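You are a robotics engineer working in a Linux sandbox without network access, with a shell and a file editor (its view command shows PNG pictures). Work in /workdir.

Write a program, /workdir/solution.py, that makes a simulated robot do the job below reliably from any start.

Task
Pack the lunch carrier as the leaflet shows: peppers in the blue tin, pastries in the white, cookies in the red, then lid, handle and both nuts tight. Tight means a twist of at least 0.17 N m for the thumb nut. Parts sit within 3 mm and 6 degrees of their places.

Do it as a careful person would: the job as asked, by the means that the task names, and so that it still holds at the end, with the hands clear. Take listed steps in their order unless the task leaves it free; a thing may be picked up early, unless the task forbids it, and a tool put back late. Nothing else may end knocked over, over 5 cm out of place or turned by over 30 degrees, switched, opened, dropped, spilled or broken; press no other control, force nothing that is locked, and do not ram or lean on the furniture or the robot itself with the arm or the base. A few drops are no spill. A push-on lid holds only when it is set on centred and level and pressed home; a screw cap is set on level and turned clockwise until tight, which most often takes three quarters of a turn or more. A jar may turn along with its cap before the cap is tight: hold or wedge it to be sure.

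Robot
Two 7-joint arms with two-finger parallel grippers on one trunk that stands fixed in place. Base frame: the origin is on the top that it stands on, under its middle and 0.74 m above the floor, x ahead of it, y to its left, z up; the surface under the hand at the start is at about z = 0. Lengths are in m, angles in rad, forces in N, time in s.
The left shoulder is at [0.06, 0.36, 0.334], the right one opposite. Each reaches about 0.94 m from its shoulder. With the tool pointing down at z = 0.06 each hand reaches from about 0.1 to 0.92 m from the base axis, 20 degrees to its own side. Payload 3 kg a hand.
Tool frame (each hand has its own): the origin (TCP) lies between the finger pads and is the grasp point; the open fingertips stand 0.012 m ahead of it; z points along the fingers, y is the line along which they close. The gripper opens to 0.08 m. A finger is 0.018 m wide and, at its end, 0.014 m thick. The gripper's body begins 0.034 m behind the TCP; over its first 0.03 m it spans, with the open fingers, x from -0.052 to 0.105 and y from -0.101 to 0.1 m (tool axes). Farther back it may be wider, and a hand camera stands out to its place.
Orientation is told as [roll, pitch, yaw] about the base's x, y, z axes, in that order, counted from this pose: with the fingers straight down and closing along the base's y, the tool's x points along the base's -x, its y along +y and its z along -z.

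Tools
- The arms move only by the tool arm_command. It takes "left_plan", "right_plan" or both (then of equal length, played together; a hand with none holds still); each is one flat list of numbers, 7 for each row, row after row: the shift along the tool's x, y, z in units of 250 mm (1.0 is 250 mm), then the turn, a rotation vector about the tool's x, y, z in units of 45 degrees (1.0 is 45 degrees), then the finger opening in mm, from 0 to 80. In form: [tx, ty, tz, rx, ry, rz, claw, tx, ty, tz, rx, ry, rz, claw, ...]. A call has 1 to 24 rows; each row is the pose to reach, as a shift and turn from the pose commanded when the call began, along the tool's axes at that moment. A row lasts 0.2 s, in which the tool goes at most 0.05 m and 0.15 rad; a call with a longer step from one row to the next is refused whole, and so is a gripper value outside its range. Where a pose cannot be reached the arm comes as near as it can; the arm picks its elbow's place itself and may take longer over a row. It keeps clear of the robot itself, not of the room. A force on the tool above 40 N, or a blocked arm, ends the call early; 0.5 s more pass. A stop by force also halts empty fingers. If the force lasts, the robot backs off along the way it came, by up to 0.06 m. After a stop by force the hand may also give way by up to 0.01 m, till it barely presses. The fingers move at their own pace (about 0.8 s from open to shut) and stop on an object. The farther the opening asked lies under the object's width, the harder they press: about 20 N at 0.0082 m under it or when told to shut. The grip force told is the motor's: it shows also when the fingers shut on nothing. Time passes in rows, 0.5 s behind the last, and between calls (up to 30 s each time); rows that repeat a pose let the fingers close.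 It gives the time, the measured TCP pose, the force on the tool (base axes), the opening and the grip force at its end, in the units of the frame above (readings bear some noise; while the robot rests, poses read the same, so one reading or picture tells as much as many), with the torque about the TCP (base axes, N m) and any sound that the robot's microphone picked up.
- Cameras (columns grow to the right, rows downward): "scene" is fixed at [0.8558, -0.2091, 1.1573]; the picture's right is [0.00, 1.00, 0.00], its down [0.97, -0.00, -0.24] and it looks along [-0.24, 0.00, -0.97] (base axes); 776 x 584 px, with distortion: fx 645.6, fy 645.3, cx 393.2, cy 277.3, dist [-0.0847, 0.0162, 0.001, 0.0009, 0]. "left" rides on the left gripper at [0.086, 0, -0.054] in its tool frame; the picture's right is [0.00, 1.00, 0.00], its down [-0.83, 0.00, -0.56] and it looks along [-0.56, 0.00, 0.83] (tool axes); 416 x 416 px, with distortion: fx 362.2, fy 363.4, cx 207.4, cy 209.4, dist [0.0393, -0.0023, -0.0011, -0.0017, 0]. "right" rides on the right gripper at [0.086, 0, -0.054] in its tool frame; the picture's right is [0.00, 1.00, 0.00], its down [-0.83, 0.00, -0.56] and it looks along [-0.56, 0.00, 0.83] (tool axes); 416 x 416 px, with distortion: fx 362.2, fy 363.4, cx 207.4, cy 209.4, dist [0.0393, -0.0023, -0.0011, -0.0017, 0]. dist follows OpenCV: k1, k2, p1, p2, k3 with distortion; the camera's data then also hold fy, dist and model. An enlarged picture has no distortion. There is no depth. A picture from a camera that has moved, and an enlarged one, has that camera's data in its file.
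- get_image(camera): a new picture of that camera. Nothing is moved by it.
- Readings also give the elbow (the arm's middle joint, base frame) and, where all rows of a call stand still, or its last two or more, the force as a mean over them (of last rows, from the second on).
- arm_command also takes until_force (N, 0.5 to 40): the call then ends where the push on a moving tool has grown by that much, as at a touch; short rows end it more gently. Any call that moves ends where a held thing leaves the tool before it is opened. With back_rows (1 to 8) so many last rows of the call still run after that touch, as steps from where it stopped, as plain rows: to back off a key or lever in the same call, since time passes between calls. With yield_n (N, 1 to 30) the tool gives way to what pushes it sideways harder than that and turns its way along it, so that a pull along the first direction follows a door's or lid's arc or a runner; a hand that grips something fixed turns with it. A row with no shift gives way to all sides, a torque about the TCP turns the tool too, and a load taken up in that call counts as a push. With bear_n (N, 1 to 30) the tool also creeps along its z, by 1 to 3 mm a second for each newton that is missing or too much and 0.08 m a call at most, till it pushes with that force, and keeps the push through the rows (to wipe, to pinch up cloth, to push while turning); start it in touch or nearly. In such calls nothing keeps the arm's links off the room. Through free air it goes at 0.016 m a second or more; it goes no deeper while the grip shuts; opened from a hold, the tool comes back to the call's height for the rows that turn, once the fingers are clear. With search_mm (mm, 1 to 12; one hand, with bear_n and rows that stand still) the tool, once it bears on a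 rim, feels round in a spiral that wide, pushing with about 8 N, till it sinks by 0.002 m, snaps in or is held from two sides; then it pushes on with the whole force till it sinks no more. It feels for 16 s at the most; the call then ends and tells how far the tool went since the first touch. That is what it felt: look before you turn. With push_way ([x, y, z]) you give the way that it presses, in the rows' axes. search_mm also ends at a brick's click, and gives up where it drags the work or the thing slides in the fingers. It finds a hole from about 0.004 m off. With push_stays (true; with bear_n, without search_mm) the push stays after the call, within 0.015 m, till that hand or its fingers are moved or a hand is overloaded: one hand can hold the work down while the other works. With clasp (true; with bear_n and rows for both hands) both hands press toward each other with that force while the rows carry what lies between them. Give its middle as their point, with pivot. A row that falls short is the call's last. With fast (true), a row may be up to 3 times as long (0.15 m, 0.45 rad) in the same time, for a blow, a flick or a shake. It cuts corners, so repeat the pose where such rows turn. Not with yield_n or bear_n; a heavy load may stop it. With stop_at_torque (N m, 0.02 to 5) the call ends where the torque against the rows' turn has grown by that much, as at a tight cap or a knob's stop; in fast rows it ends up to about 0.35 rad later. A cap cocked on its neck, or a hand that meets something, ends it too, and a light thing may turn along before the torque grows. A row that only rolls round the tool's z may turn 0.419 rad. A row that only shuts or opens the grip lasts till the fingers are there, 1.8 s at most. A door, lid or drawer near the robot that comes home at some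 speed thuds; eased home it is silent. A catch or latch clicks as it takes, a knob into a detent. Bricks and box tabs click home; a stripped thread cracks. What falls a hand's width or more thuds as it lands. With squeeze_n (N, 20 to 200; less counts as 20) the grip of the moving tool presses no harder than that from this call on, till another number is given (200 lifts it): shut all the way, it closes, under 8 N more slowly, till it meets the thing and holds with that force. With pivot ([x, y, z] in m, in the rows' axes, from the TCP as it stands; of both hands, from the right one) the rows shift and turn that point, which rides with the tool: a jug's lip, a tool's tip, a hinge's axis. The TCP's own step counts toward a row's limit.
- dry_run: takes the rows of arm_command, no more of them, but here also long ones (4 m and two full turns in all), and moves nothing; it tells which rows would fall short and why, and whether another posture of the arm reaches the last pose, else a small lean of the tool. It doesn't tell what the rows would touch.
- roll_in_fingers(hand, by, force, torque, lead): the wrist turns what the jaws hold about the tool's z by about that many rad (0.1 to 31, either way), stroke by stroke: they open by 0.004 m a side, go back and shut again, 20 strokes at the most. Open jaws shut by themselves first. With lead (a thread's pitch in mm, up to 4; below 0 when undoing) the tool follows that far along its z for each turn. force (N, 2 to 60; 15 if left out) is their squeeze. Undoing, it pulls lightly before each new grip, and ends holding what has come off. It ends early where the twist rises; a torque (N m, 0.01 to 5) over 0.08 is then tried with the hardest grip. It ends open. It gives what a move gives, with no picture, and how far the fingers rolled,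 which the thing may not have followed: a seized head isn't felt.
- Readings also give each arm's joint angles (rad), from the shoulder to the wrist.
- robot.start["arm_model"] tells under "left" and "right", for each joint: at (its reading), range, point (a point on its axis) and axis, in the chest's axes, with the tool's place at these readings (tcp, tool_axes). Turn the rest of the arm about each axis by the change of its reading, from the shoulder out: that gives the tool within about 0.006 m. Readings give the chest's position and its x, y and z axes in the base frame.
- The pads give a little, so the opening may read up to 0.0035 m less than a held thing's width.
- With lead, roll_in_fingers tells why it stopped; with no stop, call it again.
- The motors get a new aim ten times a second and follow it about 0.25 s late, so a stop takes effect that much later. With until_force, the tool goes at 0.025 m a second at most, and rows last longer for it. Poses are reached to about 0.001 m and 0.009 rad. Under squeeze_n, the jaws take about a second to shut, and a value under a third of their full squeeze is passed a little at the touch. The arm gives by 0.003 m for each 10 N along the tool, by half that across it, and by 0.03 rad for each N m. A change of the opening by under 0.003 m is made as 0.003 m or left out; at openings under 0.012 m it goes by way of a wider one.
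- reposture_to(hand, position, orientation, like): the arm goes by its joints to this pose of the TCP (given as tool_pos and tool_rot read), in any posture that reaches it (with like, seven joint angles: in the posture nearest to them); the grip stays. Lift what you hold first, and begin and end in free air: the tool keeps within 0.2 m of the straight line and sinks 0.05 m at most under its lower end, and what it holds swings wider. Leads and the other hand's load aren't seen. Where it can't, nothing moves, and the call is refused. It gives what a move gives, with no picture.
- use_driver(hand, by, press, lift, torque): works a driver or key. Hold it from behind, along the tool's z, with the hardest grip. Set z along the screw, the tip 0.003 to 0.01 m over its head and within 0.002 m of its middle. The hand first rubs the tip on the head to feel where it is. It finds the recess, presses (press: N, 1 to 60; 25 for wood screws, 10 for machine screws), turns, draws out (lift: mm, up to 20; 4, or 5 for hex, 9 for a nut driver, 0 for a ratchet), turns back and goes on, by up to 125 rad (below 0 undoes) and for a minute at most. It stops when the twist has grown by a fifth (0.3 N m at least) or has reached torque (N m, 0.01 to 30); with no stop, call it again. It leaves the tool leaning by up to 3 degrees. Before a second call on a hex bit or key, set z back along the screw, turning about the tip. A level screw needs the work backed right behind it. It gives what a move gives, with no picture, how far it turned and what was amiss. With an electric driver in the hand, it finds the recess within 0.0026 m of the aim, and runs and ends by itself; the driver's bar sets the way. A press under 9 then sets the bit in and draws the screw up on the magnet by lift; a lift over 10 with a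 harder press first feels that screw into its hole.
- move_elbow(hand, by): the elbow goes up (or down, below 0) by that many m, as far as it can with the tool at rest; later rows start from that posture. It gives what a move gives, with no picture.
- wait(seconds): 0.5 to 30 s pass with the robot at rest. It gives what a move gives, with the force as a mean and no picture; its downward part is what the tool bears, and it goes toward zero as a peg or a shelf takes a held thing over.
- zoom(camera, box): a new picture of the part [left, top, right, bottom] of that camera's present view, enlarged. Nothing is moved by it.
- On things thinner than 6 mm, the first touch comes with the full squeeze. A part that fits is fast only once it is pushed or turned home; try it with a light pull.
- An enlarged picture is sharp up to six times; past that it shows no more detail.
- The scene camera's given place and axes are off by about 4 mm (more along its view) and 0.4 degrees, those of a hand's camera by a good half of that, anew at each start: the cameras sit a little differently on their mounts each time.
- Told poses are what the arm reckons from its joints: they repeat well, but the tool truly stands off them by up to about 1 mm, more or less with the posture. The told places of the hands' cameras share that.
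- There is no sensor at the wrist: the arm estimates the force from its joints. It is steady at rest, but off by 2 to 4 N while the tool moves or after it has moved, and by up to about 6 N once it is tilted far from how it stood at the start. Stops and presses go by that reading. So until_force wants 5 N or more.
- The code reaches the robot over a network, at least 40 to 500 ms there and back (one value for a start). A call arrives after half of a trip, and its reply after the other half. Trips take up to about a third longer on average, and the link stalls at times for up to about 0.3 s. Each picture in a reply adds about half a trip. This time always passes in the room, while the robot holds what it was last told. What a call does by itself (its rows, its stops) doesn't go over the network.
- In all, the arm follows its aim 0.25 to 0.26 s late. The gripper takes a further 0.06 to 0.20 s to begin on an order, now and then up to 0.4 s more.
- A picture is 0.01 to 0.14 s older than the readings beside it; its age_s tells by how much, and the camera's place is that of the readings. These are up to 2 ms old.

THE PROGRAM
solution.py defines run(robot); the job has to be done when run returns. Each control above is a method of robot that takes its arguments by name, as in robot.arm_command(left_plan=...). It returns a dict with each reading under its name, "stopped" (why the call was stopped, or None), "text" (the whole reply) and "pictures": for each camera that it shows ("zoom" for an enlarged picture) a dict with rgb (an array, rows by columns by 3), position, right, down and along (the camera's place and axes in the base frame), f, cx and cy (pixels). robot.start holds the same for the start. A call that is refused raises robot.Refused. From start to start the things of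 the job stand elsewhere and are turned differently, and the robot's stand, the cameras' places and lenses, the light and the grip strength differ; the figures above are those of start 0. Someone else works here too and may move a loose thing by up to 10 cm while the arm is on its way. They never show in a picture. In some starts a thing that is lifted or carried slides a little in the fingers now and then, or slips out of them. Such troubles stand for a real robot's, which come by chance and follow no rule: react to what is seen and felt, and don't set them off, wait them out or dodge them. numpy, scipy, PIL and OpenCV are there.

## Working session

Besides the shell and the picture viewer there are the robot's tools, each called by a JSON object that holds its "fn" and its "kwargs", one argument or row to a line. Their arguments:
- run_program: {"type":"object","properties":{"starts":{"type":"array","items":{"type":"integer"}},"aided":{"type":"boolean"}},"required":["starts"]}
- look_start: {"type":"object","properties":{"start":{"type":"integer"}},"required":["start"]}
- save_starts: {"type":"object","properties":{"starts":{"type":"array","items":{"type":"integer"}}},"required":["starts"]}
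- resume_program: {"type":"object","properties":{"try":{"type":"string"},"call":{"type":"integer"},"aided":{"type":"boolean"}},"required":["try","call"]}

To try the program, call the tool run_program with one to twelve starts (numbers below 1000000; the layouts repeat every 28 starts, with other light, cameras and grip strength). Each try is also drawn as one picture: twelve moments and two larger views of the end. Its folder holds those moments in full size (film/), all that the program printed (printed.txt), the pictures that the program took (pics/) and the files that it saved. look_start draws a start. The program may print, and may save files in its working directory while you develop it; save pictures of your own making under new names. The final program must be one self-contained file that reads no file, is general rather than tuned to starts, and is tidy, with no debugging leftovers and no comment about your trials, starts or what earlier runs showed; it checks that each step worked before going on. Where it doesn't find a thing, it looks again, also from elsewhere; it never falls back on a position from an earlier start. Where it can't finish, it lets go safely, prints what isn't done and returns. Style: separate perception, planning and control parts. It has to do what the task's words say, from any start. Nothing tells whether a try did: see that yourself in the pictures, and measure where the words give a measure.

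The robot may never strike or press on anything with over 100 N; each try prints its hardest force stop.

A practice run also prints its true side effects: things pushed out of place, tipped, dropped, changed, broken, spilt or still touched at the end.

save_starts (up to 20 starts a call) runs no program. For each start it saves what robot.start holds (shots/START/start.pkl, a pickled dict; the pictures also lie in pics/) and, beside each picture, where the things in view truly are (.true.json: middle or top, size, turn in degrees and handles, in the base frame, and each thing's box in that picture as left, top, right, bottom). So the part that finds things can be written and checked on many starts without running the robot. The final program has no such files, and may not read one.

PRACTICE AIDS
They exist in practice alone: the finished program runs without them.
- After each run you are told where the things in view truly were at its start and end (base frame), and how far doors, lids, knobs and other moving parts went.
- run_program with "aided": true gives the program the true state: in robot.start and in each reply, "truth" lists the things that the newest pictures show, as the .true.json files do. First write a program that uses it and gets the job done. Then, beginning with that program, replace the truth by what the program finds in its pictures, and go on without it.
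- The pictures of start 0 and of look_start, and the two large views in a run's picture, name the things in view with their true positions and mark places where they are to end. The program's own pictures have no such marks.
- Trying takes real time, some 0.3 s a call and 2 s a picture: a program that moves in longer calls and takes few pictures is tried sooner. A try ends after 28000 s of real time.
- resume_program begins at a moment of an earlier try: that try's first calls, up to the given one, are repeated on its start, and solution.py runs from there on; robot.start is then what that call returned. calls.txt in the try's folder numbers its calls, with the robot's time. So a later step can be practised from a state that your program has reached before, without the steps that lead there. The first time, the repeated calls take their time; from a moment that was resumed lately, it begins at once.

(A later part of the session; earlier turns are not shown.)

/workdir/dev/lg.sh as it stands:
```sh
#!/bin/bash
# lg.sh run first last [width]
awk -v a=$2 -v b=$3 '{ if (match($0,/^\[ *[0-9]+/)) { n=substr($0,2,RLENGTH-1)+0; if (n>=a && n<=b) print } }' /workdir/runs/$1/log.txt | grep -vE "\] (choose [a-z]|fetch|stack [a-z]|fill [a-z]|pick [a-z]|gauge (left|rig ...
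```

```bash
cd /workdir; for r in runs/0{14,16,18,19,20,21,22,25}_*; do [ -f $r/log.txt ] && { echo "== $r $(tail -1 $r/log.txt | cut -c1-40)"; grep -E "MISHAP|left the tool|leant" $r/log.txt | sed -E 's/ +/ /g' | cut -c1-200 | head -12; }; done
```

```text
== runs/014_start10 [ 167  245.9] end
[ 167 245.9] MISHAP in lower the white tin does not go on
== runs/014_start20 [  69  106.3] end
[ 69 106.3] MISHAP in lower the blue tin does not go on
== runs/014_start25 [ 115  205.3] end
[ 115 205.3] MISHAP in fetch no pepper is to be seen
== runs/014_start26 [ 159  218.4] end
[ 159 218.4] MISHAP in gauge the carrier is not where it was seen
== runs/016_start10 
== runs/018_start0 [ 239  509.7] end
[ 138 280.0] arm {'left_plan': 4} l [ 599.2 -312.7 89.9] h-89.8 F[-1.3 -1.6 1. ] Tz0.53 w37.8/6.2 row 4 (left hand): the arm was blocked (hand on something outside); the commanded pose is now the meas
[ 138 280.0] MISHAP in set_down a move was stopped: stopped in row 4 (left hand): the arm was blocked (hand on something outside); the commanded pose is now the measured one
[ 169 350.8] arm {'left_plan': 4} l [ 598.5 -311.9 68.6] h-89.4 F[ 0.2 -0.8 1.5] Tz0.17 w37.8/6.2 row 4 (left hand): the arm was blocked (hand on something outside); the commanded pose is now the meas
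[ 169 350.8] MISHAP in set_down a move was stopped: stopped in row 4 (left hand): the arm was blocked (hand on something outside); the commanded pose is now the measured one
[ 200 422.8] arm {'left_plan': 4} l [ 597.6 -316.6 80.6] h-89.0 F[-1.3 1.8 -0.3] Tz0.43 w37.7/5.5 row 4 (left hand): the arm was blocked (hand on something outside); the commanded pose is now the meas
[ 200 422.8] MISHAP in set_down a move was stopped: stopped in row 4 (left hand): the arm was blocked (hand on something outside); the commanded pose is now the measured one
[ 231 493.0] arm {'left_plan': 3} l [ 598.9 -311.6 68.5] h-89.8 F[0.3 1. 0.3] Tz0.14 w37.8/6.6 row 3 (left hand): the arm was blocked (hand on something outside); the commanded pose is now the measure
[ 231 493.0] MISHAP in set_down a move was stopped: stopped in row 3 (left hand): the arm was blocked (hand on something outside); the commanded pose is now the measured one
[ 232 494.6] arm {'left_plan': 4} l [ 598.6 -311.8 208.7] h-89.7 F[0.1 0. 0.1] Tz0.24 w37.8/6.2 the left wrist leant on something, up to 6 N stops so far: 4
== runs/018_start10 [ 426  797.8] end
[ 134 265.4] arm {'left_plan': 2} l [553.9 77.4 32.1] h-90.2 F[-0.6 0.8 -2. ] Tz0.03 w46.6/1.5 stopped in row 1 (left hand): the held thing left the tool; the commanded pose is now the measured one 
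[ 178 342.5] arm {'left_plan': 9} l [336.8 148.3 363.6] h-59.9 F[ 0. 0.9 -0.7] Tz-0.03 w52.6/0.1 the left upper arm leant on something, up to 8 N
[ 243 446.8] arm {'left_plan': 15} l [337.6 146.6 363.2] h-60.3 F[ 0.2 1.5 -2.1] Tz-0.13 w43.0/0.1 the left upper arm leant on something, up to 5 N
[ 284 505.6] MISHAP in confirm the handle does not sit in its place
[ 327 611.0] MISHAP in stack a hand did not get to its goal
[ 328 614.4] arm {'left_plan': 23} l [580. 186. 115.3] h22.8 F[-0.9 0.3 -0.1] Tz-0.03 w0.0/15.6 stopped in row 14 (left hand): the held thing left the tool; the commanded pose is now the measured one 
[ 329 614.4] MISHAP in set_down the nut is not in the fingers
[ 353 649.1] MISHAP in confirm the nut does not sit in its place
[ 373 701.2] MISHAP in stack a hand did not get to its goal
[ 400 739.9] MISHAP in confirm the nut does not sit in its place
[ 420 785.7] MISHAP in stack a hand did not get to its goal
== runs/018_start20 [ 505  931.8] end
[ 150 278.1] arm {'right_plan': 2} r [633.4 139.8 52.8] h-165.3 F[ 0.6 -1.1 0.4] Tz-0.14 w47.1/1.2 stopped in row 2 (right hand): the held thing left the tool; the commanded pose is now the measured o
[ 179 321.6] MISHAP in confirm the red tin does not sit in its place
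[ 327 542.4] MISHAP in stack the nut is not in the fingers
[ 435 766.3] MISHAP in confirm the nut does not sit in its place
[ 457 795.7] MISHAP in confirm the nut does not sit in its place
[ 467 829.1] MISHAP in inspect the nut is not where it was seen
[ 481 854.7] MISHAP in confirm the nut does not sit in its place
[ 503 923.6] MISHAP in gauge the carrier is not where it was seen
[ 505 931.8] MISHAP in set_down a hand did not get to its goal
== runs/018_start26 [ 538  929.2] end
[ 115 216.5] arm {'right_plan': 10} r [ 668.9 -490.7 76.9] h141.2 F[-0.2 0.4 0.2] Tz-0.04 w0.0/21.2 stopped in row 1 (right hand): the held thing left the tool; the commanded pose is now the measured 
[ 120 222.0] MISHAP in gauge the white tin is not in the fingers
[ 158 296.1] arm {'left_plan': 1, 'squeeze_n': 20} l [554.6 -22.6 28.7] h-89.8 F[-0.2 0.8 0.4] Tz-0.17 w46.4/0.2 stopped in row 1 (left hand): the held thing left the tool; the commanded pose is now t
[ 175 323.0] arm {'right_plan': 2} r [548.3 79.4 29.7] h150.2 F[0.8 0.9 0.8] Tz-0.02 w46.2/1.5 stopped in row 1 (right hand): the held thing left the tool; the commanded pose is now the measured one 
[ 204 364.1] MISHAP in confirm the red tin does not sit in its place
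[ 415 715.9] MISHAP in confirm the nut does not sit in its place
[ 430 753.6] arm {'right_plan': 22} r [525.2 283.5 62.4] h90.2 F[-0.3 0.9 0. ] Tz-0.22 w38.8/0.1 the right forearm leant on something, up to 22 N
[ 432 756.9] arm {'right_plan': 3, 'until_force': 6.0} r [530.4 284.2 39.9] h90.2 F[-0.4 -1.5 -0.2] Tz-0.26 w38.8/0.1 (right hand): the arm was blocked (upper arm on something outside); the commanded 
[ 432 756.9] MISHAP in pick the fingers met something on their way down to the nut
[ 476 817.5] MISHAP in confirm the nut does not sit in its place
[ 498 846.3] MISHAP in confirm the nut does not sit in its place
[ 537 922.3] MISHAP in confirm the nut does not sit in its place
== runs/020_start26 [ 594  990.0] end
== runs/022_start0 [ 684 1214.7] end
[ 121 286.3] arm {'left_plan': 3, 'until_force': 6.0} l [643. -64.7 36.4] h87.0 F[1.2 0.8 1.6] Tz-0.02 w51.7/0.1 the left forearm leant on something, up to 21 N
[ 123 287.5] arm {'left_plan': 1, 'squeeze_n': 20} l [642.6 -64.5 36.3] h86.8 F[1.1 0.8 1.9] Tz0.03 w37.7/5.8 the left forearm leant on something, up to 22 N
[ 124 288.5] arm {'left_plan': 2} l [641.1 -62.5 36.5] h86.7 F[0.9 0.7 1.4] Tz0.03 w37.7/6.3 stopped in row 2 (left hand): the arm was blocked; the commanded pose is now the measured one the left fore
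[ 124 288.5] MISHAP in pick the hand is held down
[ 151 353.6] arm {'left_plan': 3, 'until_force': 6.0} l [640.5 -66.3 36.3] h87.0 F[ 0.6 -1.1 3.1] Tz0.24 w51.7/0.0 the left upper arm leant on something, up to 9 N stops so far: 1
[ 152 354.6] arm {'left_plan': 1, 'squeeze_n': 20} l [640.7 -67.7 37.1] h87.0 F[ 1.9 -1.9 3.2] Tz0.2 w37.5/5.3 the left upper arm leant on something, up to 17 N stops so far: 1
[ 153 355.6] arm {'left_plan': 2} l [640.5 -65.9 59.2] h87.0 F[-0.7 -1.3 0. ] Tz-0.01 w37.5/5.9 the left upper arm leant on something, up to 15 N stops so far: 1
[ 238 502.1] arm {'left_plan': 2} l [563.5 51.1 52.5] h-105.1 F[ 1.8 -1.7 0.1] Tz-0.01 w47.1/0.7 stopped in row 2 (left hand): the held thing left the tool; the commanded pose is now the measured one 
== runs/022_start10 [ 563 1154.8] end
[ 143 298.7] arm {'left_plan': 2} l [553.8 79.4 32.3] h-90.0 F[ 0. 0.2 -1.6] Tz-0.1 w46.7/2.0 stopped in row 1 (left hand): the held thing left the tool; the commanded pose is now the measured one 
[ 328 684.3] arm {'left_plan': 3} l [417.8 374.8 66.3] h-54.8 F[ 0.2 -0.2 -1.9] Tz-0.05 w37.4/0.0 the left upper arm leant on something, up to 10 N
[ 360 742.7] arm {'right_plan': 3, 'until_force': 6.0} r [517. 296.5 23.3] h-29.9 F[1.2 0.1 1.7] Tz-0.18 w38.9/0.1 the right upper arm leant on something, up to 16 N
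== runs/022_start13 [ 264  465.3] end
[ 151 299.1] arm {'left_plan': 2} l [549.8 -20. 29.2] h-134.9 F[-0.2 1.3 2.7] Tz-0.05 w46.3/1.3 stopped in row 1 (left hand): the held thing left the tool; the commanded pose is now the measured one 
[ 168 326.0] arm {'left_plan': 1, 'squeeze_n': 20} l [552.8 92. 28.8] h-14.8 F[0.4 0.4 1.5] Tz-0.07 w45.9/2.1 stopped in row 1 (left hand): the held thing left the tool; the commanded pose is now the 
[ 194 358.4] MISHAP in inspect a hand did not get to its goal
[ 217 391.6] MISHAP in inspect a hand did not get to its goal
[ 240 426.7] MISHAP in inspect a hand did not get to its goal
[ 263 461.1] MISHAP in inspect a hand did not get to its goal
== runs/022_start22 [ 411  529.3] end
[ 154 316.6] arm {'left_plan': 1, 'squeeze_n': 20} l [579.5 -25.5 29.2] h-134.9 F[ 0.9 -0.9 0.7] Tz0.61 w46.3/1.5 stopped in row 1 (left hand): the held thing left the tool; the commanded pose is now 
[ 179 355.3] arm {'left_plan': 1, 'squeeze_n': 20} l [551.5 197.7 28.8] h-30.1 F[-0.2 0.5 0.7] Tz0.37 w46.3/1.3 stopped in row 1 (left hand): the held thing left the tool; the commanded pose is now th
[ 239 377.1] MISHAP in rearrange there is no room for the hand at the red tin
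[ 296 407.8] MISHAP in rearrange there is no room for the hand at the red tin
[ 353 450.0] MISHAP in rearrange there is no room for the hand at the red tin
[ 410 491.9] MISHAP in rearrange there is no room for the hand at the red tin
== runs/025_start11 [ 726 1527.9] end
[ 238 592.6] MISHAP in fill the pepper met something on its way into the blue tin
[ 301 723.0] arm {'left_plan': 2} l [541.7 -29.2 39. ] h-135.0 F[-0.3 1.1 0.5] Tz-0.12 w47.0/0.8 stopped in row 1 (left hand): the held thing left the tool; the commanded pose is now the measured one 
[ 321 759.6] arm {'right_plan': 2} r [547.8 78.7 37.2] h150.3 F[ 1. 0.1 -2.6] Tz-0.19 w47.0/0.8 stopped in row 1 (right hand): the held thing left the tool; the commanded pose is now the measured one 
[ 370 826.1] MISHAP in choose a hand did not get to its goal
[ 371 832.0] arm {'left_plan': 24, 'right_plan': 24} l [393.2 47.7 419.4] h-45.7 F[-0.3 -0.5 0.6] Tz-0.18 w53.2/0.1 r [ 308.2 -419.6 485.3] h0.0 F[ 1.1 0.4 -0.6] Tz-0.18 w53.2/0.0 the left upper arm l
[ 372 835.4] arm {'left_plan': 12} l [480.7 500.4 352.9] h-0.1 F[-0.7 0. 0.9] Tz-0.12 w53.2/0.1 the left upper arm leant on something, up to 8 N
[ 435 957.9] arm {'left_plan': 2} l [473.4 50.9 49.3] h-119.8 F[-0.3 0. 1.2] Tz-0.1 w36.7/0.1 stopped in row 2 (left hand): the held thing left the tool; the commanded pose is now the measured one 
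[ 437 958.9] MISHAP in pick the cookie is not in the fingers
== runs/025_start13 [ 440  827.6] end
[ 144 288.4] arm {'left_plan': 1, 'squeeze_n': 20} l [548.9 -20.2 29.4] h-135.2 F[-0.9 0.4 1.2] Tz-0.05 w46.3/1.5 stopped in row 1 (left hand): the held thing left the tool; the commanded pose is now 
[ 161 315.6] arm {'left_plan': 1, 'squeeze_n': 20} l [552.8 93.6 29.2] h0.0 F[0. 0.3 3.3] Tz0.05 w45.8/1.8 stopped in row 1 (left hand): the held thing left the tool; the commanded pose is now the mea
[ 187 350.2] MISHAP in inspect a hand did not get to its goal
[ 213 407.3] arm {'left_plan': 4, 'until_force': 6.0} l [ 339.5 -341.8 70.4] h154.4 F[-1.7 0.6 3.9] Tz-0.03 w21.4/0.0 3 (left hand): the arm was blocked (forearm on something outside); the commanded p
[ 213 407.3] MISHAP in pick the fingers met something on their way down to the red tin
[ 236 455.0] arm {'left_plan': 4, 'until_force': 6.0} l [ 339.3 -347.3 63.4] h154.7 F[-1.3 1.5 2.3] Tz-0.1 w21.4/0.1 4 (left hand): the arm was blocked (forearm on something outside); the commanded po
[ 236 455.0] MISHAP in pick the fingers met something on their way down to the red tin
[ 237 457.4] arm {'left_plan': 4} l [ 339.3 -346.7 218.4] h154.7 F[ 0.1 -0.1 0.9] Tz-0.26 w21.4/0.1 the left forearm leant on something, up to 23 N hardest press of base, trunk or arm so far: 39 N sto
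[ 392 735.0] MISHAP in pick the fingers met something on their way down to the handle
[ 407 761.3] MISHAP in pick the fingers met something on their way down to the handle
[ 423 791.3] MISHAP in pick the fingers met something on their way down to the handle
[ 438 821.8] MISHAP in pick the fingers met something on their way down to the handle
== runs/025_start14 [ 532  935.5] end
[ 185 347.0] arm {'left_plan': 2} l [560.2 -6. 38.6] h-120.0 F[-0.5 1.6 -0.8] Tz0.09 w47.0/0.6 stopped in row 1 (left hand): the held thing left the tool; the commanded pose is now the measured one 
[ 204 379.6] arm {'right_plan': 1, 'squeeze_n': 20} r [575.6 137.2 29.1] h149.9 F[ 1.4 -2.7 1.1] Tz0.13 w44.9/3.0 stopped in row 1 (right hand): the held thing left the tool; the commanded pose is now
== runs/025_start22 [ 377  799.1] end
[ 238 450.6] MISHAP in pick the hand is held down
[ 260 489.4] MISHAP in inspect the cookie is not where it was seen
[ 284 543.8] MISHAP in confirm the cookie does not sit in its place
[ 306 591.3] MISHAP in fetch no cookie is to be seen
[ 330 645.5] MISHAP in confirm the cookie does not sit in its place
[ 330 645.5] MISHAP in fetch no cookie is to be seen
[ 352 712.4] MISHAP in confirm the cookie does not sit in its place
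[ 352 712.4] MISHAP in fetch no cookie is to be seen
[ 375 778.6] MISHAP in confirm the cookie does not sit in its place
[ 375 778.6] MISHAP in fetch no cookie is to be seen
```

```bash
cd /workdir; bash dev/lg.sh 018_start20 316 327 200; echo; bash dev/lg.sh 018_start10 305 329 170 | grep -v "^[a-z]"; echo;  bash dev/lg.sh 018_start26 110 120 200
```

```text
[ 318 530.4] arm {R: 9} r [ 596.6 -424.5 363.7] h119.8 F[ 0.6 -2. 2. ] Tz-0.05 w38.0/0.1 
[ 319 530.4] fit071 gauge | nut p=[ 462.39 -265.25 179.47] yaw=-92.3 tilt=0.0 q=0.88 d=[0.16 1.25 0.24] r=[ 0.12 0.09 -0. ] | frame p=[ 464.36 -197.14 -0. ] yaw=87.3 tilt=0.0 q=0.67 d=[-0.44 -0.6 0. ]
[ 319 530.4] gauge -> load in tool [ 1.14 0.14 14.95] nominal [ 0. 0. 15.5] rot [-0.08 -0.82 -0.11] cpu 2.5
[ 320 534.9] arm {L: 2, U: 6.0} l [ 461.3 -269. 178.6] h-92.9 F[-1. -0.8 1. ] Tz0.17 w23.9/22.8 l changed by as much as was asked; 
[ 321 535.8] arm {L: 1} l [ 460.9 -268. 193. ] h-92.9 F[ 0.6 -2.2 -2.4] Tz0.01 w23.9/23.3 
[ 324 538.8] arm {R: 9} r [ 332.4 -424.4 364.5] h59.9 F[ 0.7 -1.4 -1.3] Tz-0.1 w38.0/0.0 
[ 325 538.8] fit072 gauge | nut p=[ 461.55 -267.23 179.02] yaw=-92.8 tilt=0.1 q=0.87 d=[ 0.26 -0.09 0.16] r=[ 0.13 0.07 -0. ] | frame p=[ 464.27 -196.59 -0. ] yaw=87.2 tilt=0.0 q=0.62 d=[-0.09 0.54 -0
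[ 325 538.8] gauge -> load in tool [ 1.09 0.4 14.79] nominal [ 0. 0. 15.5] rot [-0. -0.69 -0.11] cpu 2.0
[ 326 542.4] arm {L: 2, U: 6.0} l [ 460.4 -267.7 176.9] h-92.9 F[-0.8 -0.3 0.7] Tz0.11 w23.9/22.6 
[ 327 542.4] fit073 check_load | nut p=[ 460.71 -266.92 161.71] yaw=-92.8 tilt=0.2 q=0.81 d=[-0.12 -0.47 -0.41] r=[-0.16 0.19 0. ] slips [[0.6, 0.1, 0.1]] paint 0.46 cpu 0.1
[ 327 542.4] MISHAP in stack the nut is not in the fingers
[ 327 542.4] recover nut

[ 306 555.5] arm {R: 15} r [ 462.9 -149.1 370.1] h84.5 F[-0.5 1. 1.5] Tz-0.05 w38.0/0.0 
[ 307 555.5] fit068 confirm | handle p=[469.33 -80.72 148.84] yaw=90.2 tilt=0.6 q=0.73 d=[-0.11 0.59 -2.16] r=[-0.57 -0.02 0.37] | frame p=[469.28 -80.41 -0. ] yaw=90.2 t
[ 307 555.5] confirm -> rel [ -0.3 -0.05 151. ] want (0, 0, 151.0) error 0.3 mm 0.0 deg cpu 2.8
[ 307 555.5] packed handle
[ 307 555.5] ===== 16 nut (-70.0, 0, 154.8)
[ 307 555.5] choose -> none cpu 0.4
[ 307 555.5] rearrange nut
[ 308 575.6] arm {L: 5} l [479.9 499.4 353.5] h-0.2 F[-0.2 0.4 -0.3] Tz0.02 w28.6/0.2 
[ 310 575.6] choose -> right pick [413.86 379.79 18.5 ] h105 lean 16 release [ 431.24 -538.36 26.49] h90 lean 16 gripcost 5.0 cpu 14.9
[ 311 580.4] arm {R: 16} r [413.4 380.4 63.3] h105.1 F[-0.1 0.6 0.5] Tz0.07 w38.0/0.1 
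[ 312 580.4] fit069 pick | nut p=[414.15 370.09 4.79] yaw=106.5 tilt=24.7 q=0.30 d=[-0.88 -3.33 4.24] r=[-24.64 -1.01 1.44] slips [[-0.0, 0.0, 0.0]] 
[ 312 580.4] inspect nut
[ 313 585.5] arm {R: 19} r [ 338.6 -308.1 363.1] h60.0 F[-0.3 1.8 0.3] Tz0.06 w38.0/0.1 
[ 314 587.8] arm {L: 8} l [384.1 408.5 164.8] h-47.6 F[-0.1 0.2 -1.1] Tz0.08 w28.6/0.0 
[ 316 592.0] arm {L: 15} l [387.9 339.4 165.5] h52.8 F[-0.4 1.4 -1.1] Tz0.05 w28.6/0.2 
[ 317 592.0] inspect -> nut p=[416.14 370.94 5.15] yaw=2.0 tilt=23.9 q=0.73 cpu 0.4
[ 317 592.0] pick -> False cpu 0.6
[ 318 595.5] arm {R: 9} r [ 481. -500.6 353.8] h-0.1 F[0.3 0.8 0.4] Tz-0.07 w38.0/0.2 
[ 320 595.5] choose -> left pick [642.9 386.38 15.5 ] h90 lean 0 release [ 469.49 -150.42 170.3 ] h-90 lean 0 gripcost 0.0 cpu 0.4
[ 321 599.0] arm {L: 7} l [642.3 387.5 59.9] h89.9 F[ 1.1 0.1 -0.6] Tz-0.02 w37.4/0.0 
[ 322 599.0] fit070 pick | nut p=[642.22 387.85 0. ] yaw=90.0 tilt=0.0 q=0.75 d=[-0.68 1.47 0. ] r=[ 0. 0. -0.] slips [[0.0, -0.0, -1.8]] 
[ 323 602.7] arm {L: 3, U: 6.0} l [642.3 387.4 15.5] h89.8 F[ 0.9 0.9 -0.8] Tz-0.02 w37.4/0.2 
[ 324 604.0] arm {L: 1, sq: 200} l [642.1 387.9 15.4] h89.9 F[ 1. 1. -1.] Tz0.01 w23.8/22.2 
[ 325 605.2] arm {L: 2} l [642.4 388. 40.7] h89.9 F[ 0.7 0.6 -1.6] Tz-0.14 w23.8/23.3 
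[ 326 605.2] fit071 check_load | nut p=[642.58 388.05 27.9 ] yaw=90.0 tilt=0.5 q=0.78 d=[0.14 0.07 2.6 ] r=[ 0.3 -0.36 -0. ] slips [[-0.8, -0.0, -0.6]] paint 1.00 cpu 0.1
[ 326 605.2] pick -> True cpu 0.3
[ 327 611.0] arm {L: 24, R: 24} l [488. -99.3 224.8] h-72.0 F[ 0.2 1.2 -2.6] Tz0.03 w23.8/23.0 r [ 338.1 -307.9 363.6] h60.0 F[0. 2. 0.1] Tz0.07 w38.0/0.0 
[ 327 611.0] MISHAP in stack a hand did not get to its goal
[ 327 611.0] recover nut
[ 327 611.0] set_down left 
[ 328 614.4] arm {L: 23} l [580. 186. 115.3] h22.8 F[-0.9 0.3 -0.1] Tz-0.03 w0.0/15.6 stopped in row 14 (left hand): the held thing left the tool; 
[ 329 614.4] fit072 check_load | nut p=[579.14 185.36 101.77] yaw=22.9 tilt=0.5 q=0.17 d=[-0.82 -0.44 -0.73] r=[ 0.13 0.18 -0. ] slips [[0.0, 0.5, 0.2]] paint 0.20 cpu 0.
[ 329 614.4] MISHAP in set_down the nut is not in the fingers
[ 329 614.4] recover nut

[ 110 209.6] fit024 pick | white tin p=[ 638.48 -543.42 8. ] yaw=142.6 tilt=0.0 q=0.73 d=[-0.04 -0.08 0. ] r=[0. 0. 0.36] slips [[-0.0, 0.0, -1.0]] 
[ 111 213.4] arm {R: 4, U: 6.0} r [ 673.1 -498.2 46.7] h142.8 F[-0.1 0. 0.5] Tz-0.01 w21.5/0.0 
[ 112 214.4] arm {R: 1, sq: 200} r [ 673.1 -498.3 46.7] h142.8 F[-0.1 0.3 0.8] Tz0.0 w3.8/30.8 
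[ 113 215.4] arm {R: 2} r [ 673.3 -498.7 72.5] h142.8 F[-0.9 0.1 -0.7] Tz-0.11 w7.8/0.0 
[ 114 215.4] fit025 check_load | white tin p=[ 635.34 -538.75 34.66] yaw=142.4 tilt=2.6 q=0.39 d=[-3.61 2.73 1.11] r=[ 2.17 0.74 -0.12] slips [[0.9, -0.6, -0.3]] paint 1.00 cpu 0.2
[ 114 215.4] pick -> True cpu 0.4
[ 115 216.5] arm {R: 10} r [ 668.9 -490.7 76.9] h141.2 F[-0.2 0.4 0.2] Tz-0.04 w0.0/21.2 stopped in row 1 (right hand): the held thing left the tool; 
[ 116 216.5] fit026 check_load | white tin p=[ 635.27 -534.31 36.75] yaw=140.8 tilt=2.3 q=0.38 d=[ 3.7 -3. -2.4] r=[-2.5 -2.85 -0.12] slips [[-0.8, 0.8, 0.6]] paint 1.00 cpu 0.2
[ 117 219.4] arm {R: 10} r [ 515.7 -170.5 215.8] h92.0 F[ 1.3 -1. 0.4] Tz-0.18 w0.0/20.9 
[ 119 222.0] arm {L: 9} l [328.6 59.9 363.6] h-60.1 F[-0.4 0.3 1. ] Tz-0.23 w42.2/0.2 
[ 120 222.0] fit027 gauge | white tin p=[ 461.42 -176.12 178.63] yaw=91.7 tilt=4.3 q=0.10 d=[ 0.47 -1.06 1.99] r=[-0.01 -1.78 0. ] | frame p=[ 459.82 -167.73 -0. ] yaw=91.6 tilt=0.0 q=0.74 d=[-0.05 0.
[ 120 222.0] MISHAP in gauge the white tin is not in the fingers
[ 120 222.0] recover white tin
```

```bash
cd /workdir; for r in runs/02[57]_*; do echo "== $r"; grep "gauge -> " $r/log.txt | sed -E 's/.*load in tool \[([^]]*)\] nominal \[([^]]*)\] rot \[([^]]*)\].*/\1 \2 \3/' | awk '{d=sqrt(($1-$4)^2+($2-$5)^2+($3-$6)^2); r=sqrt($7^2+$8^2); printf "%.1f/%.0f ", d, r} END{print ""}'; done
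```

```text
== runs/025_start11
1.4/2 0.7/1 1.1/1 1.5/1 6.1/12 0.7/1 2.0/1 2.1/3 2.2/7 2.4/2 1.3/4 2.1/4 1.3/4 1.0/3 2.4/1 1.8/0 2.3/1 1.0/1 
== runs/025_start13
1.5/1 1.0/1 1.8/0 2.0/0 2.4/1 1.8/2 1.8/3 6.6/4 1.9/1 2.5/3 1.2/2 1.5/3 1.2/3 1.8/1 
== runs/025_start14
2.0/1 0.8/1 0.8/2 1.0/1 1.0/1 2.6/2 3.0/1 3.6/2 1.9/1 0.4/3 1.3/3 1.5/4 1.7/4 1.8/1 1.0/1 0.9/1 0.9/1 0.4/1 
== runs/025_start22
2.0/1 0.4/1 1.2/1 1.3/0 0.6/0 1.9/1 3.2/2 5.3/4 2.6/1 0.6/2 0.7/2 0.5/2 
== runs/027_start13
1.9/1 0.7/1 0.5/1 1.1/1 3.1/1 2.3/2 2.3/4 6.1/3 3.4/1 1.9/3 1.9/3 2.0/3 0.9/3 2.3/1 1.1/2 0.4/0 1.4/1 
== runs/027_start17
1.9/2 0.8/1 0.9/1 0.8/1 0.7/1 2.1/2 2.9/3 2.0/3 2.0/1 0.5/2 1.9/3 0.8/3 1.8/2 1.8/1 1.6/0 0.8/2 1.6/1 1.3/1 
== runs/027_start22
1.2/1 0.2/1 2.0/1 0.9/0 1.2/1 2.2/1 2.7/2 5.1/4 2.4/1 1.4/2 0.8/2 1.0/3 1.1/4 1.2/1 3.0/4 0.8/0 0.8/1 
== runs/027_start27
1.2/1 0.6/1 1.6/1 1.5/1 1.1/1 1.8/1 6.3/2 6.7/5 2.5/2 1.0/3 1.4/2 0.5/2 0.6/2 1.0/1 1.8/0 0.9/0 0.5/1 
```

```bash
cd /workdir; ls; wc -l src/*.py dev/*.py; cat dev/mocks.sh
```

```text
dev
pics
runs
shots
solution.py
src
start0
v
   428 src/a_geometry.py
   216 src/b_fit.py
   328 src/c_find.py
   389 src/d_plan.py
   458 src/e_control.py
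   226 src/f_job.py
    73 dev/base.py
    10 dev/build.py
    33 dev/cmp.py
    21 dev/det.py
    18 dev/e1.py
    22 dev/e2.py
    20 dev/e3.py
    36 dev/e4.py
    14 dev/e5.py
    10 dev/ed.py
    23 dev/fk.py
    41 dev/lib.py
   115 dev/mock.py
    12 dev/mont.py
    52 dev/shape.py
     9 dev/t1.py
    23 dev/t10.py
    16 dev/t11.py
     8 dev/t12.py
    13 dev/t13.py
    29 dev/t2.py
   105 dev/t3.py
    22 dev/t4.py
    14 dev/t5.py
    25 dev/t6.py
     9 dev/t6b.py
    24 dev/t7.py
    23 dev/t8.py
    20 dev/t9.py
    11 dev/truth.py
   133 dev/wrap.py
   126 dev/x1.py
    94 dev/x2.py
    67 dev/x3.py
    56 dev/x4.py
    12 dev/x5.py
    22 dev/x6.py
    17 dev/x7.py
  3423 total
#!/bin/bash
# mocks.sh stop starts...
export OMP_NUM_THREADS=1 OPENBLAS_NUM_THREADS=1
stop=$1; shift
printf '%s\n' "$@" | xargs -P 2 -I{} sh -c "timeout 250 python3 /workdir/dev/mock.py {} $stop > /tmp/m{}.txt 2>&1"
for s in "$@"; do echo "-- $s: $(grep -c '] rearrange' /tmp/mock/$s/log.txt) rearr, $(grep -c ' dry ' /tmp/mock/$s/log.txt) dry"; grep -v "is packed" /tmp/m$s.txt | head -12 | cut -c1-200; done
```

```bash
cd /workdir; cat src/f_job.py
```

```text
# ======================================================================================================
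# The job
# ======================================================================================================

ATTEMPTS = 5
ALLOWED_SHIFT, ALLOWED_TURN = 3 * MM, 6 * DEG
MOST_STROKES = 10


class Packer(Crew):
    """The steps of the leaflet."""

    def __init__(self, robot):
        super().__init__(robot)
        self.served = None  # the place in which a part was last let go

    def fetch(self, place):
        """Take up a part for a place, standing it up first if it has fallen over. Returns the arm that holds it."""
        inspected = set()
        for _ in range(8):
            spare = [body for body in self.table.loose if body.kind == place.kind]
            if not spare:
                raise Mishap(f'no {place.kind} is to be seen')
            lodged = [body for body in spare if self.table.lodges(body)]
            body = min(lodged or spare, key=lambda body: body.pose.tilt + np.linalg.norm(body.centre - self.table.frame.centre))
            if body.pose.tilt > 3 * DEG and body not in inspected and not lodged:
                self.inspect(body)
                inspected.add(body)
            grips = righting_grips(body) if body.fallen else usual_grips(body.kind)
            drop = FOOD_DROP if body.kind in FOODS and not body.fallen else 0.0
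            way = self.choose(body, grips, place.poses(self.table), drop=drop)
            if not way:
                self.rearrange(body)
            elif self.pick(body, way):
                return way.arm
        raise Mishap(f'no {place.kind} could be taken up')

    def rearrange(self, body):
        """Stand a part upright on a free spot; if the hand can't, at least move it there as it lies."""
        spots = free_spots(self.table, body, body.shape.radius + 5 * MM)[:6]
        upright = [Pose(spot, turn(Z, yaw)) for spot in spots for yaw in HEADINGS[::2]]
        way = self.choose(body, righting_grips(body) if body.fallen else cramped_grips(body), upright)
        if not way and body.fallen:
            lying = [at_rest(body.at(Pose(pose.p, pose.R @ body.pose.R)), self.table.mats).pose for pose in upright]
            way = self.choose(body, cramped_grips(body), handiest(self.arms, body, lying, self.table.bodies(but=body)))
        if not way:
            raise Mishap(f'there is no room for the hand at the {body.kind}')
        if self.pick(body, way):
            self.set_down(way.arm, way.target)

    def target(self, arm, place):
        return place.nearest(self.table, arm.transfer.target)

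    def over(self, arm, place, height):
        """The tool pose that holds the load over its place, with its base at a height."""
        target = self.target(arm, place)
        return arm.bringing(target.raised(height - target.p[2]))

    def serve(self, arm, place, opening):
        self.served = place
        arm.let_go(opening)
        arm.clear_off()

    def side_views(self, arm, place):
        """Two pictures of a place from the other hand."""
        return self.watch(arm.other, place.poses(self.table)[0].p + Z * 0.01, 0.11, 2)

    def fill(self, place):
        """Put a piece of food into the topmost tin."""
        arm, tin = self.fetch(place), self.table.top
        self.travel({arm: self.over(arm, place, HOVER), arm.other: self.posts(arm.other)[0]})
        side_view = self.watch(arm.other, (tin.centre + arm.tool.p) / 2, 0.12, 1)
        self.gauge(arm, [arm.look(), *side_view], tin)
        goal = release_pose(arm, self.target(arm, place), self.table.carrier)
        if arm.feel(goal.raised(HOVER - goal.p[2]), goal):
            raise Mishap(f'the {place.kind} met something on its way into the {tin.kind}')
        self.serve(arm, place, arm.transfer.grip.slack)
        self.confirm(place, self.look_in(arm, place.poses(self.table)[0].p, tin))

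    def line_up(self, arm, place):
        """Hold the load over its place, and measure how it stands to the part that it must meet."""
        self.travel({arm: self.over(arm, place, HOVER), arm.other: self.posts(arm.other)[0]})
        if place.kind == 'nut':
            views = [arm.look(), *self.watch(arm.other, arm.carried.pose.p - Z * 20 * MM, 50 * MM, 2)]
        else:
            views = self.watch(arm.other, self.table.frame.pose.p + Z * 0.155, 0.105, 2)
        self.gauge(arm, views, place.base(self.table))

    def lower(self, arm, place):
        """Take the load straight down to its place. Returns whether it went all the way."""
        seat = place.height(self.table)
        inside = max(place.entry(self.table) - 10 * MM, seat + 2 * MM)
        blocked = arm.feel(self.over(arm, place, HOVER - 4 * MM), self.over(arm, place, inside),
                           force=PUSH if place.kind == 'nut' else TOUCH)
        if blocked or self.check_load(arm) > 4 * DEG:
            return False
        arm.feel(arm.aim.raised(seat - 4 * MM - arm.carried.pose.p[2]), force=PUSH)
        return arm.carried.pose.p[2] < seat + 3.5 * MM

    def stack(self, place):
        """Slip a tin, the handle or a nut over the rods, or set the lid on its tin."""
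        arm = self.fetch(place)
        for _ in range(ATTEMPTS):
            self.line_up(arm, place)
            if self.lower(arm, place):
                self.serve(arm, place, arm.transfer.grip.wide)
                return self.confirm(place, self.side_views(arm, place))
            arm.clear_off()
        raise Mishap(f'the {place.kind} does not go on')

    def reach_nut(self, nut, place):
        """Bring open fingers down round a nut on its rod. Returns the arm, and its pose in the middle of a stroke."""
        seats = place.poses(self.table)
        way = self.choose(nut, usual_grips('nut'), seats, swings=(-STROKE / 2, STROKE / 2))
        if not way:
            raise Mishap('there is no room for the hand at a nut')
        arm = way.arm
        arm.claw = way.grip.wide
        self.travel({arm: way.release.raised(40 * MM), arm.other: self.posts(arm.other)[0]})
        views = [arm.look(), *self.watch(arm.other, nut.centre, 50 * MM, 1)]
        fit_well([nut], views, [belief((2.5, 2.5, 3), 0.01)], 4 * MM, self.table.carrier)
        if nut.quality < PRESENT:
            raise Mishap('a nut is not where it was seen')
        middle = way.release.shifted((nut.pose.p - views[0].slip - way.target.p) * (1, 1, 0))
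        if arm.feel(middle.raised(25 * MM), middle):
            raise Mishap('the fingers met something on their way down to a nut')
        return arm, middle

    def tighten(self, arm, middle):
        """Turn a nut that is near the handle until the fingers slip on it and it bears the twist that is asked for."""
        for _ in range(MOST_STROKES):
            if arm.stroke(middle) and arm.twist(middle) > TIGHT:
                return
        raise Mishap('a nut does not get tight')

    def screw(self, side, tight):
        """Run a nut down its thread until it nearly touches the handle, and tighten it if asked to."""
        place = Place('nut', (side * ROD_X, 0, SEATS['nut']), (0, np.pi))
        nut = min((body for body in self.table.carrier if body.kind == 'nut'), key=lambda body: place.error(self.table, body))
        arm, middle = self.reach_nut(nut, place)
        while nut.pose.p[2] > (SEATS['nut'] + 0.8) * MM:
            arm.stroke(middle)
            nut.pose = nut.pose.raised(-STROKE / (2 * np.pi) * PITCH * MM)
        if tight:
            self.tighten(arm, middle)
        arm.let_go(OFF_NUT)
        arm.clear_off()
        nut.pose = self.check(place, self.side_views(arm, place), known=nut).pose

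    def check(self, place, views, known=None):
        """Check in some pictures that a part sits in its place, and return it. It may be known as packed already."""
        base, part = place.base(self.table), Body(place.kind, place.poses(self.table)[0])
        seen = base.at(base.pose) if place.on_tin else self.table.whole(base, but=known)
        scenery = [body for body in self.table.carrier if body is not base and place.on_tin]
        fit_well([part, seen], views, [LOOSE, STANDING], 3.5 * MM, scenery)
        if seen.quality < PRESENT:
            raise Mishap('the carrier is not where it was seen')
        self.table.follow(base, seen.pose)
        shift, angle = place.error(self.table, part)
        if part.quality * paint_match(part, views, [seen, *scenery]) < PRESENT or shift > ALLOWED_SHIFT or angle > ALLOWED_TURN:
            raise Mishap(f'the {place.kind} does not sit in its place')
        loose_fit = place.kind in FOODS
        return part.at(part.pose.levelled(place.height(self.table)) if loose_fit else place.nearest(self.table, part.pose))

    def confirm(self, place, views):
        """Note a part as packed, if the pictures show it in its place."""
        self.table.carrier.append(self.check(place, views))

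    def take_stock(self):
        """Free the hands after a mishap, and find everything anew."""
        self.free_hands()
        self.survey()

    def pack(self, place, again):
        """Fill a place. On a further attempt, first see whether its part has come to rest in it, or near it."""
        self.table.loose = [body for body in self.table.loose if not self.table.lodges(body)]
        missing = sum(body.kind == place.kind for body in self.table.loose + self.table.carrier) < PARTS[place.kind]
        if again and (missing or self.served is place):
            spot = place.poses(self.table)[0]
            views = self.look_round(spot.p + Z * 0.02, 0.3)
            try:
                return self.confirm(place, views)
            except Mishap:
                self.table.loose += filter(None, [find_lodged(views, place.kind, spot, self.table.carrier)])
        (self.fill if place.kind in FOODS else self.stack)(place)

    def steps(self):
        """The whole job as named steps. Each is told whether it is being tried again.

        The handle rocks on the lid's knob, so both nuts are run down before either is tightened.
        """
        steps = [(f'packing a {place.kind}', partial(self.pack, place)) for place in leaflet_order()]
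        return steps + [('running the second nut down', lambda again: self.screw(1, tight=False)),
                        ('tightening the first nut', lambda again: self.screw(-1, tight=True)),
                        ('tightening the second nut', lambda again: self.screw(1, tight=True))]

    def persist(self, name, step):
        """Do a step, trying again after mishaps. Returns whether it worked."""
        for attempt in range(ATTEMPTS):
            try:
                if attempt or not self.table.carrier:
                    self.take_stock()
                step(attempt > 0)
                return True
            except (Mishap, self.robot.Refused) as trouble:
                print(f'While {name}: {trouble}.')
        return False

    def retire(self):
        """Let go of everything and take both hands away from the table."""
        try:
            self.free_hands()
            self.travel({arm: arm.parking for arm in self.arms})
        except (Mishap, self.robot.Refused) as trouble:
            print(f'While taking the hands away: {trouble}.')


def run(robot):
    packer = Packer(robot)
    steps = packer.steps()
    while steps and packer.persist(*steps[0]):
        steps.pop(0)
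    packer.retire()
    print('Not done: ' + ', '.join(name for name, _ in steps) + '.' if steps else 'The carrier is packed.')
```

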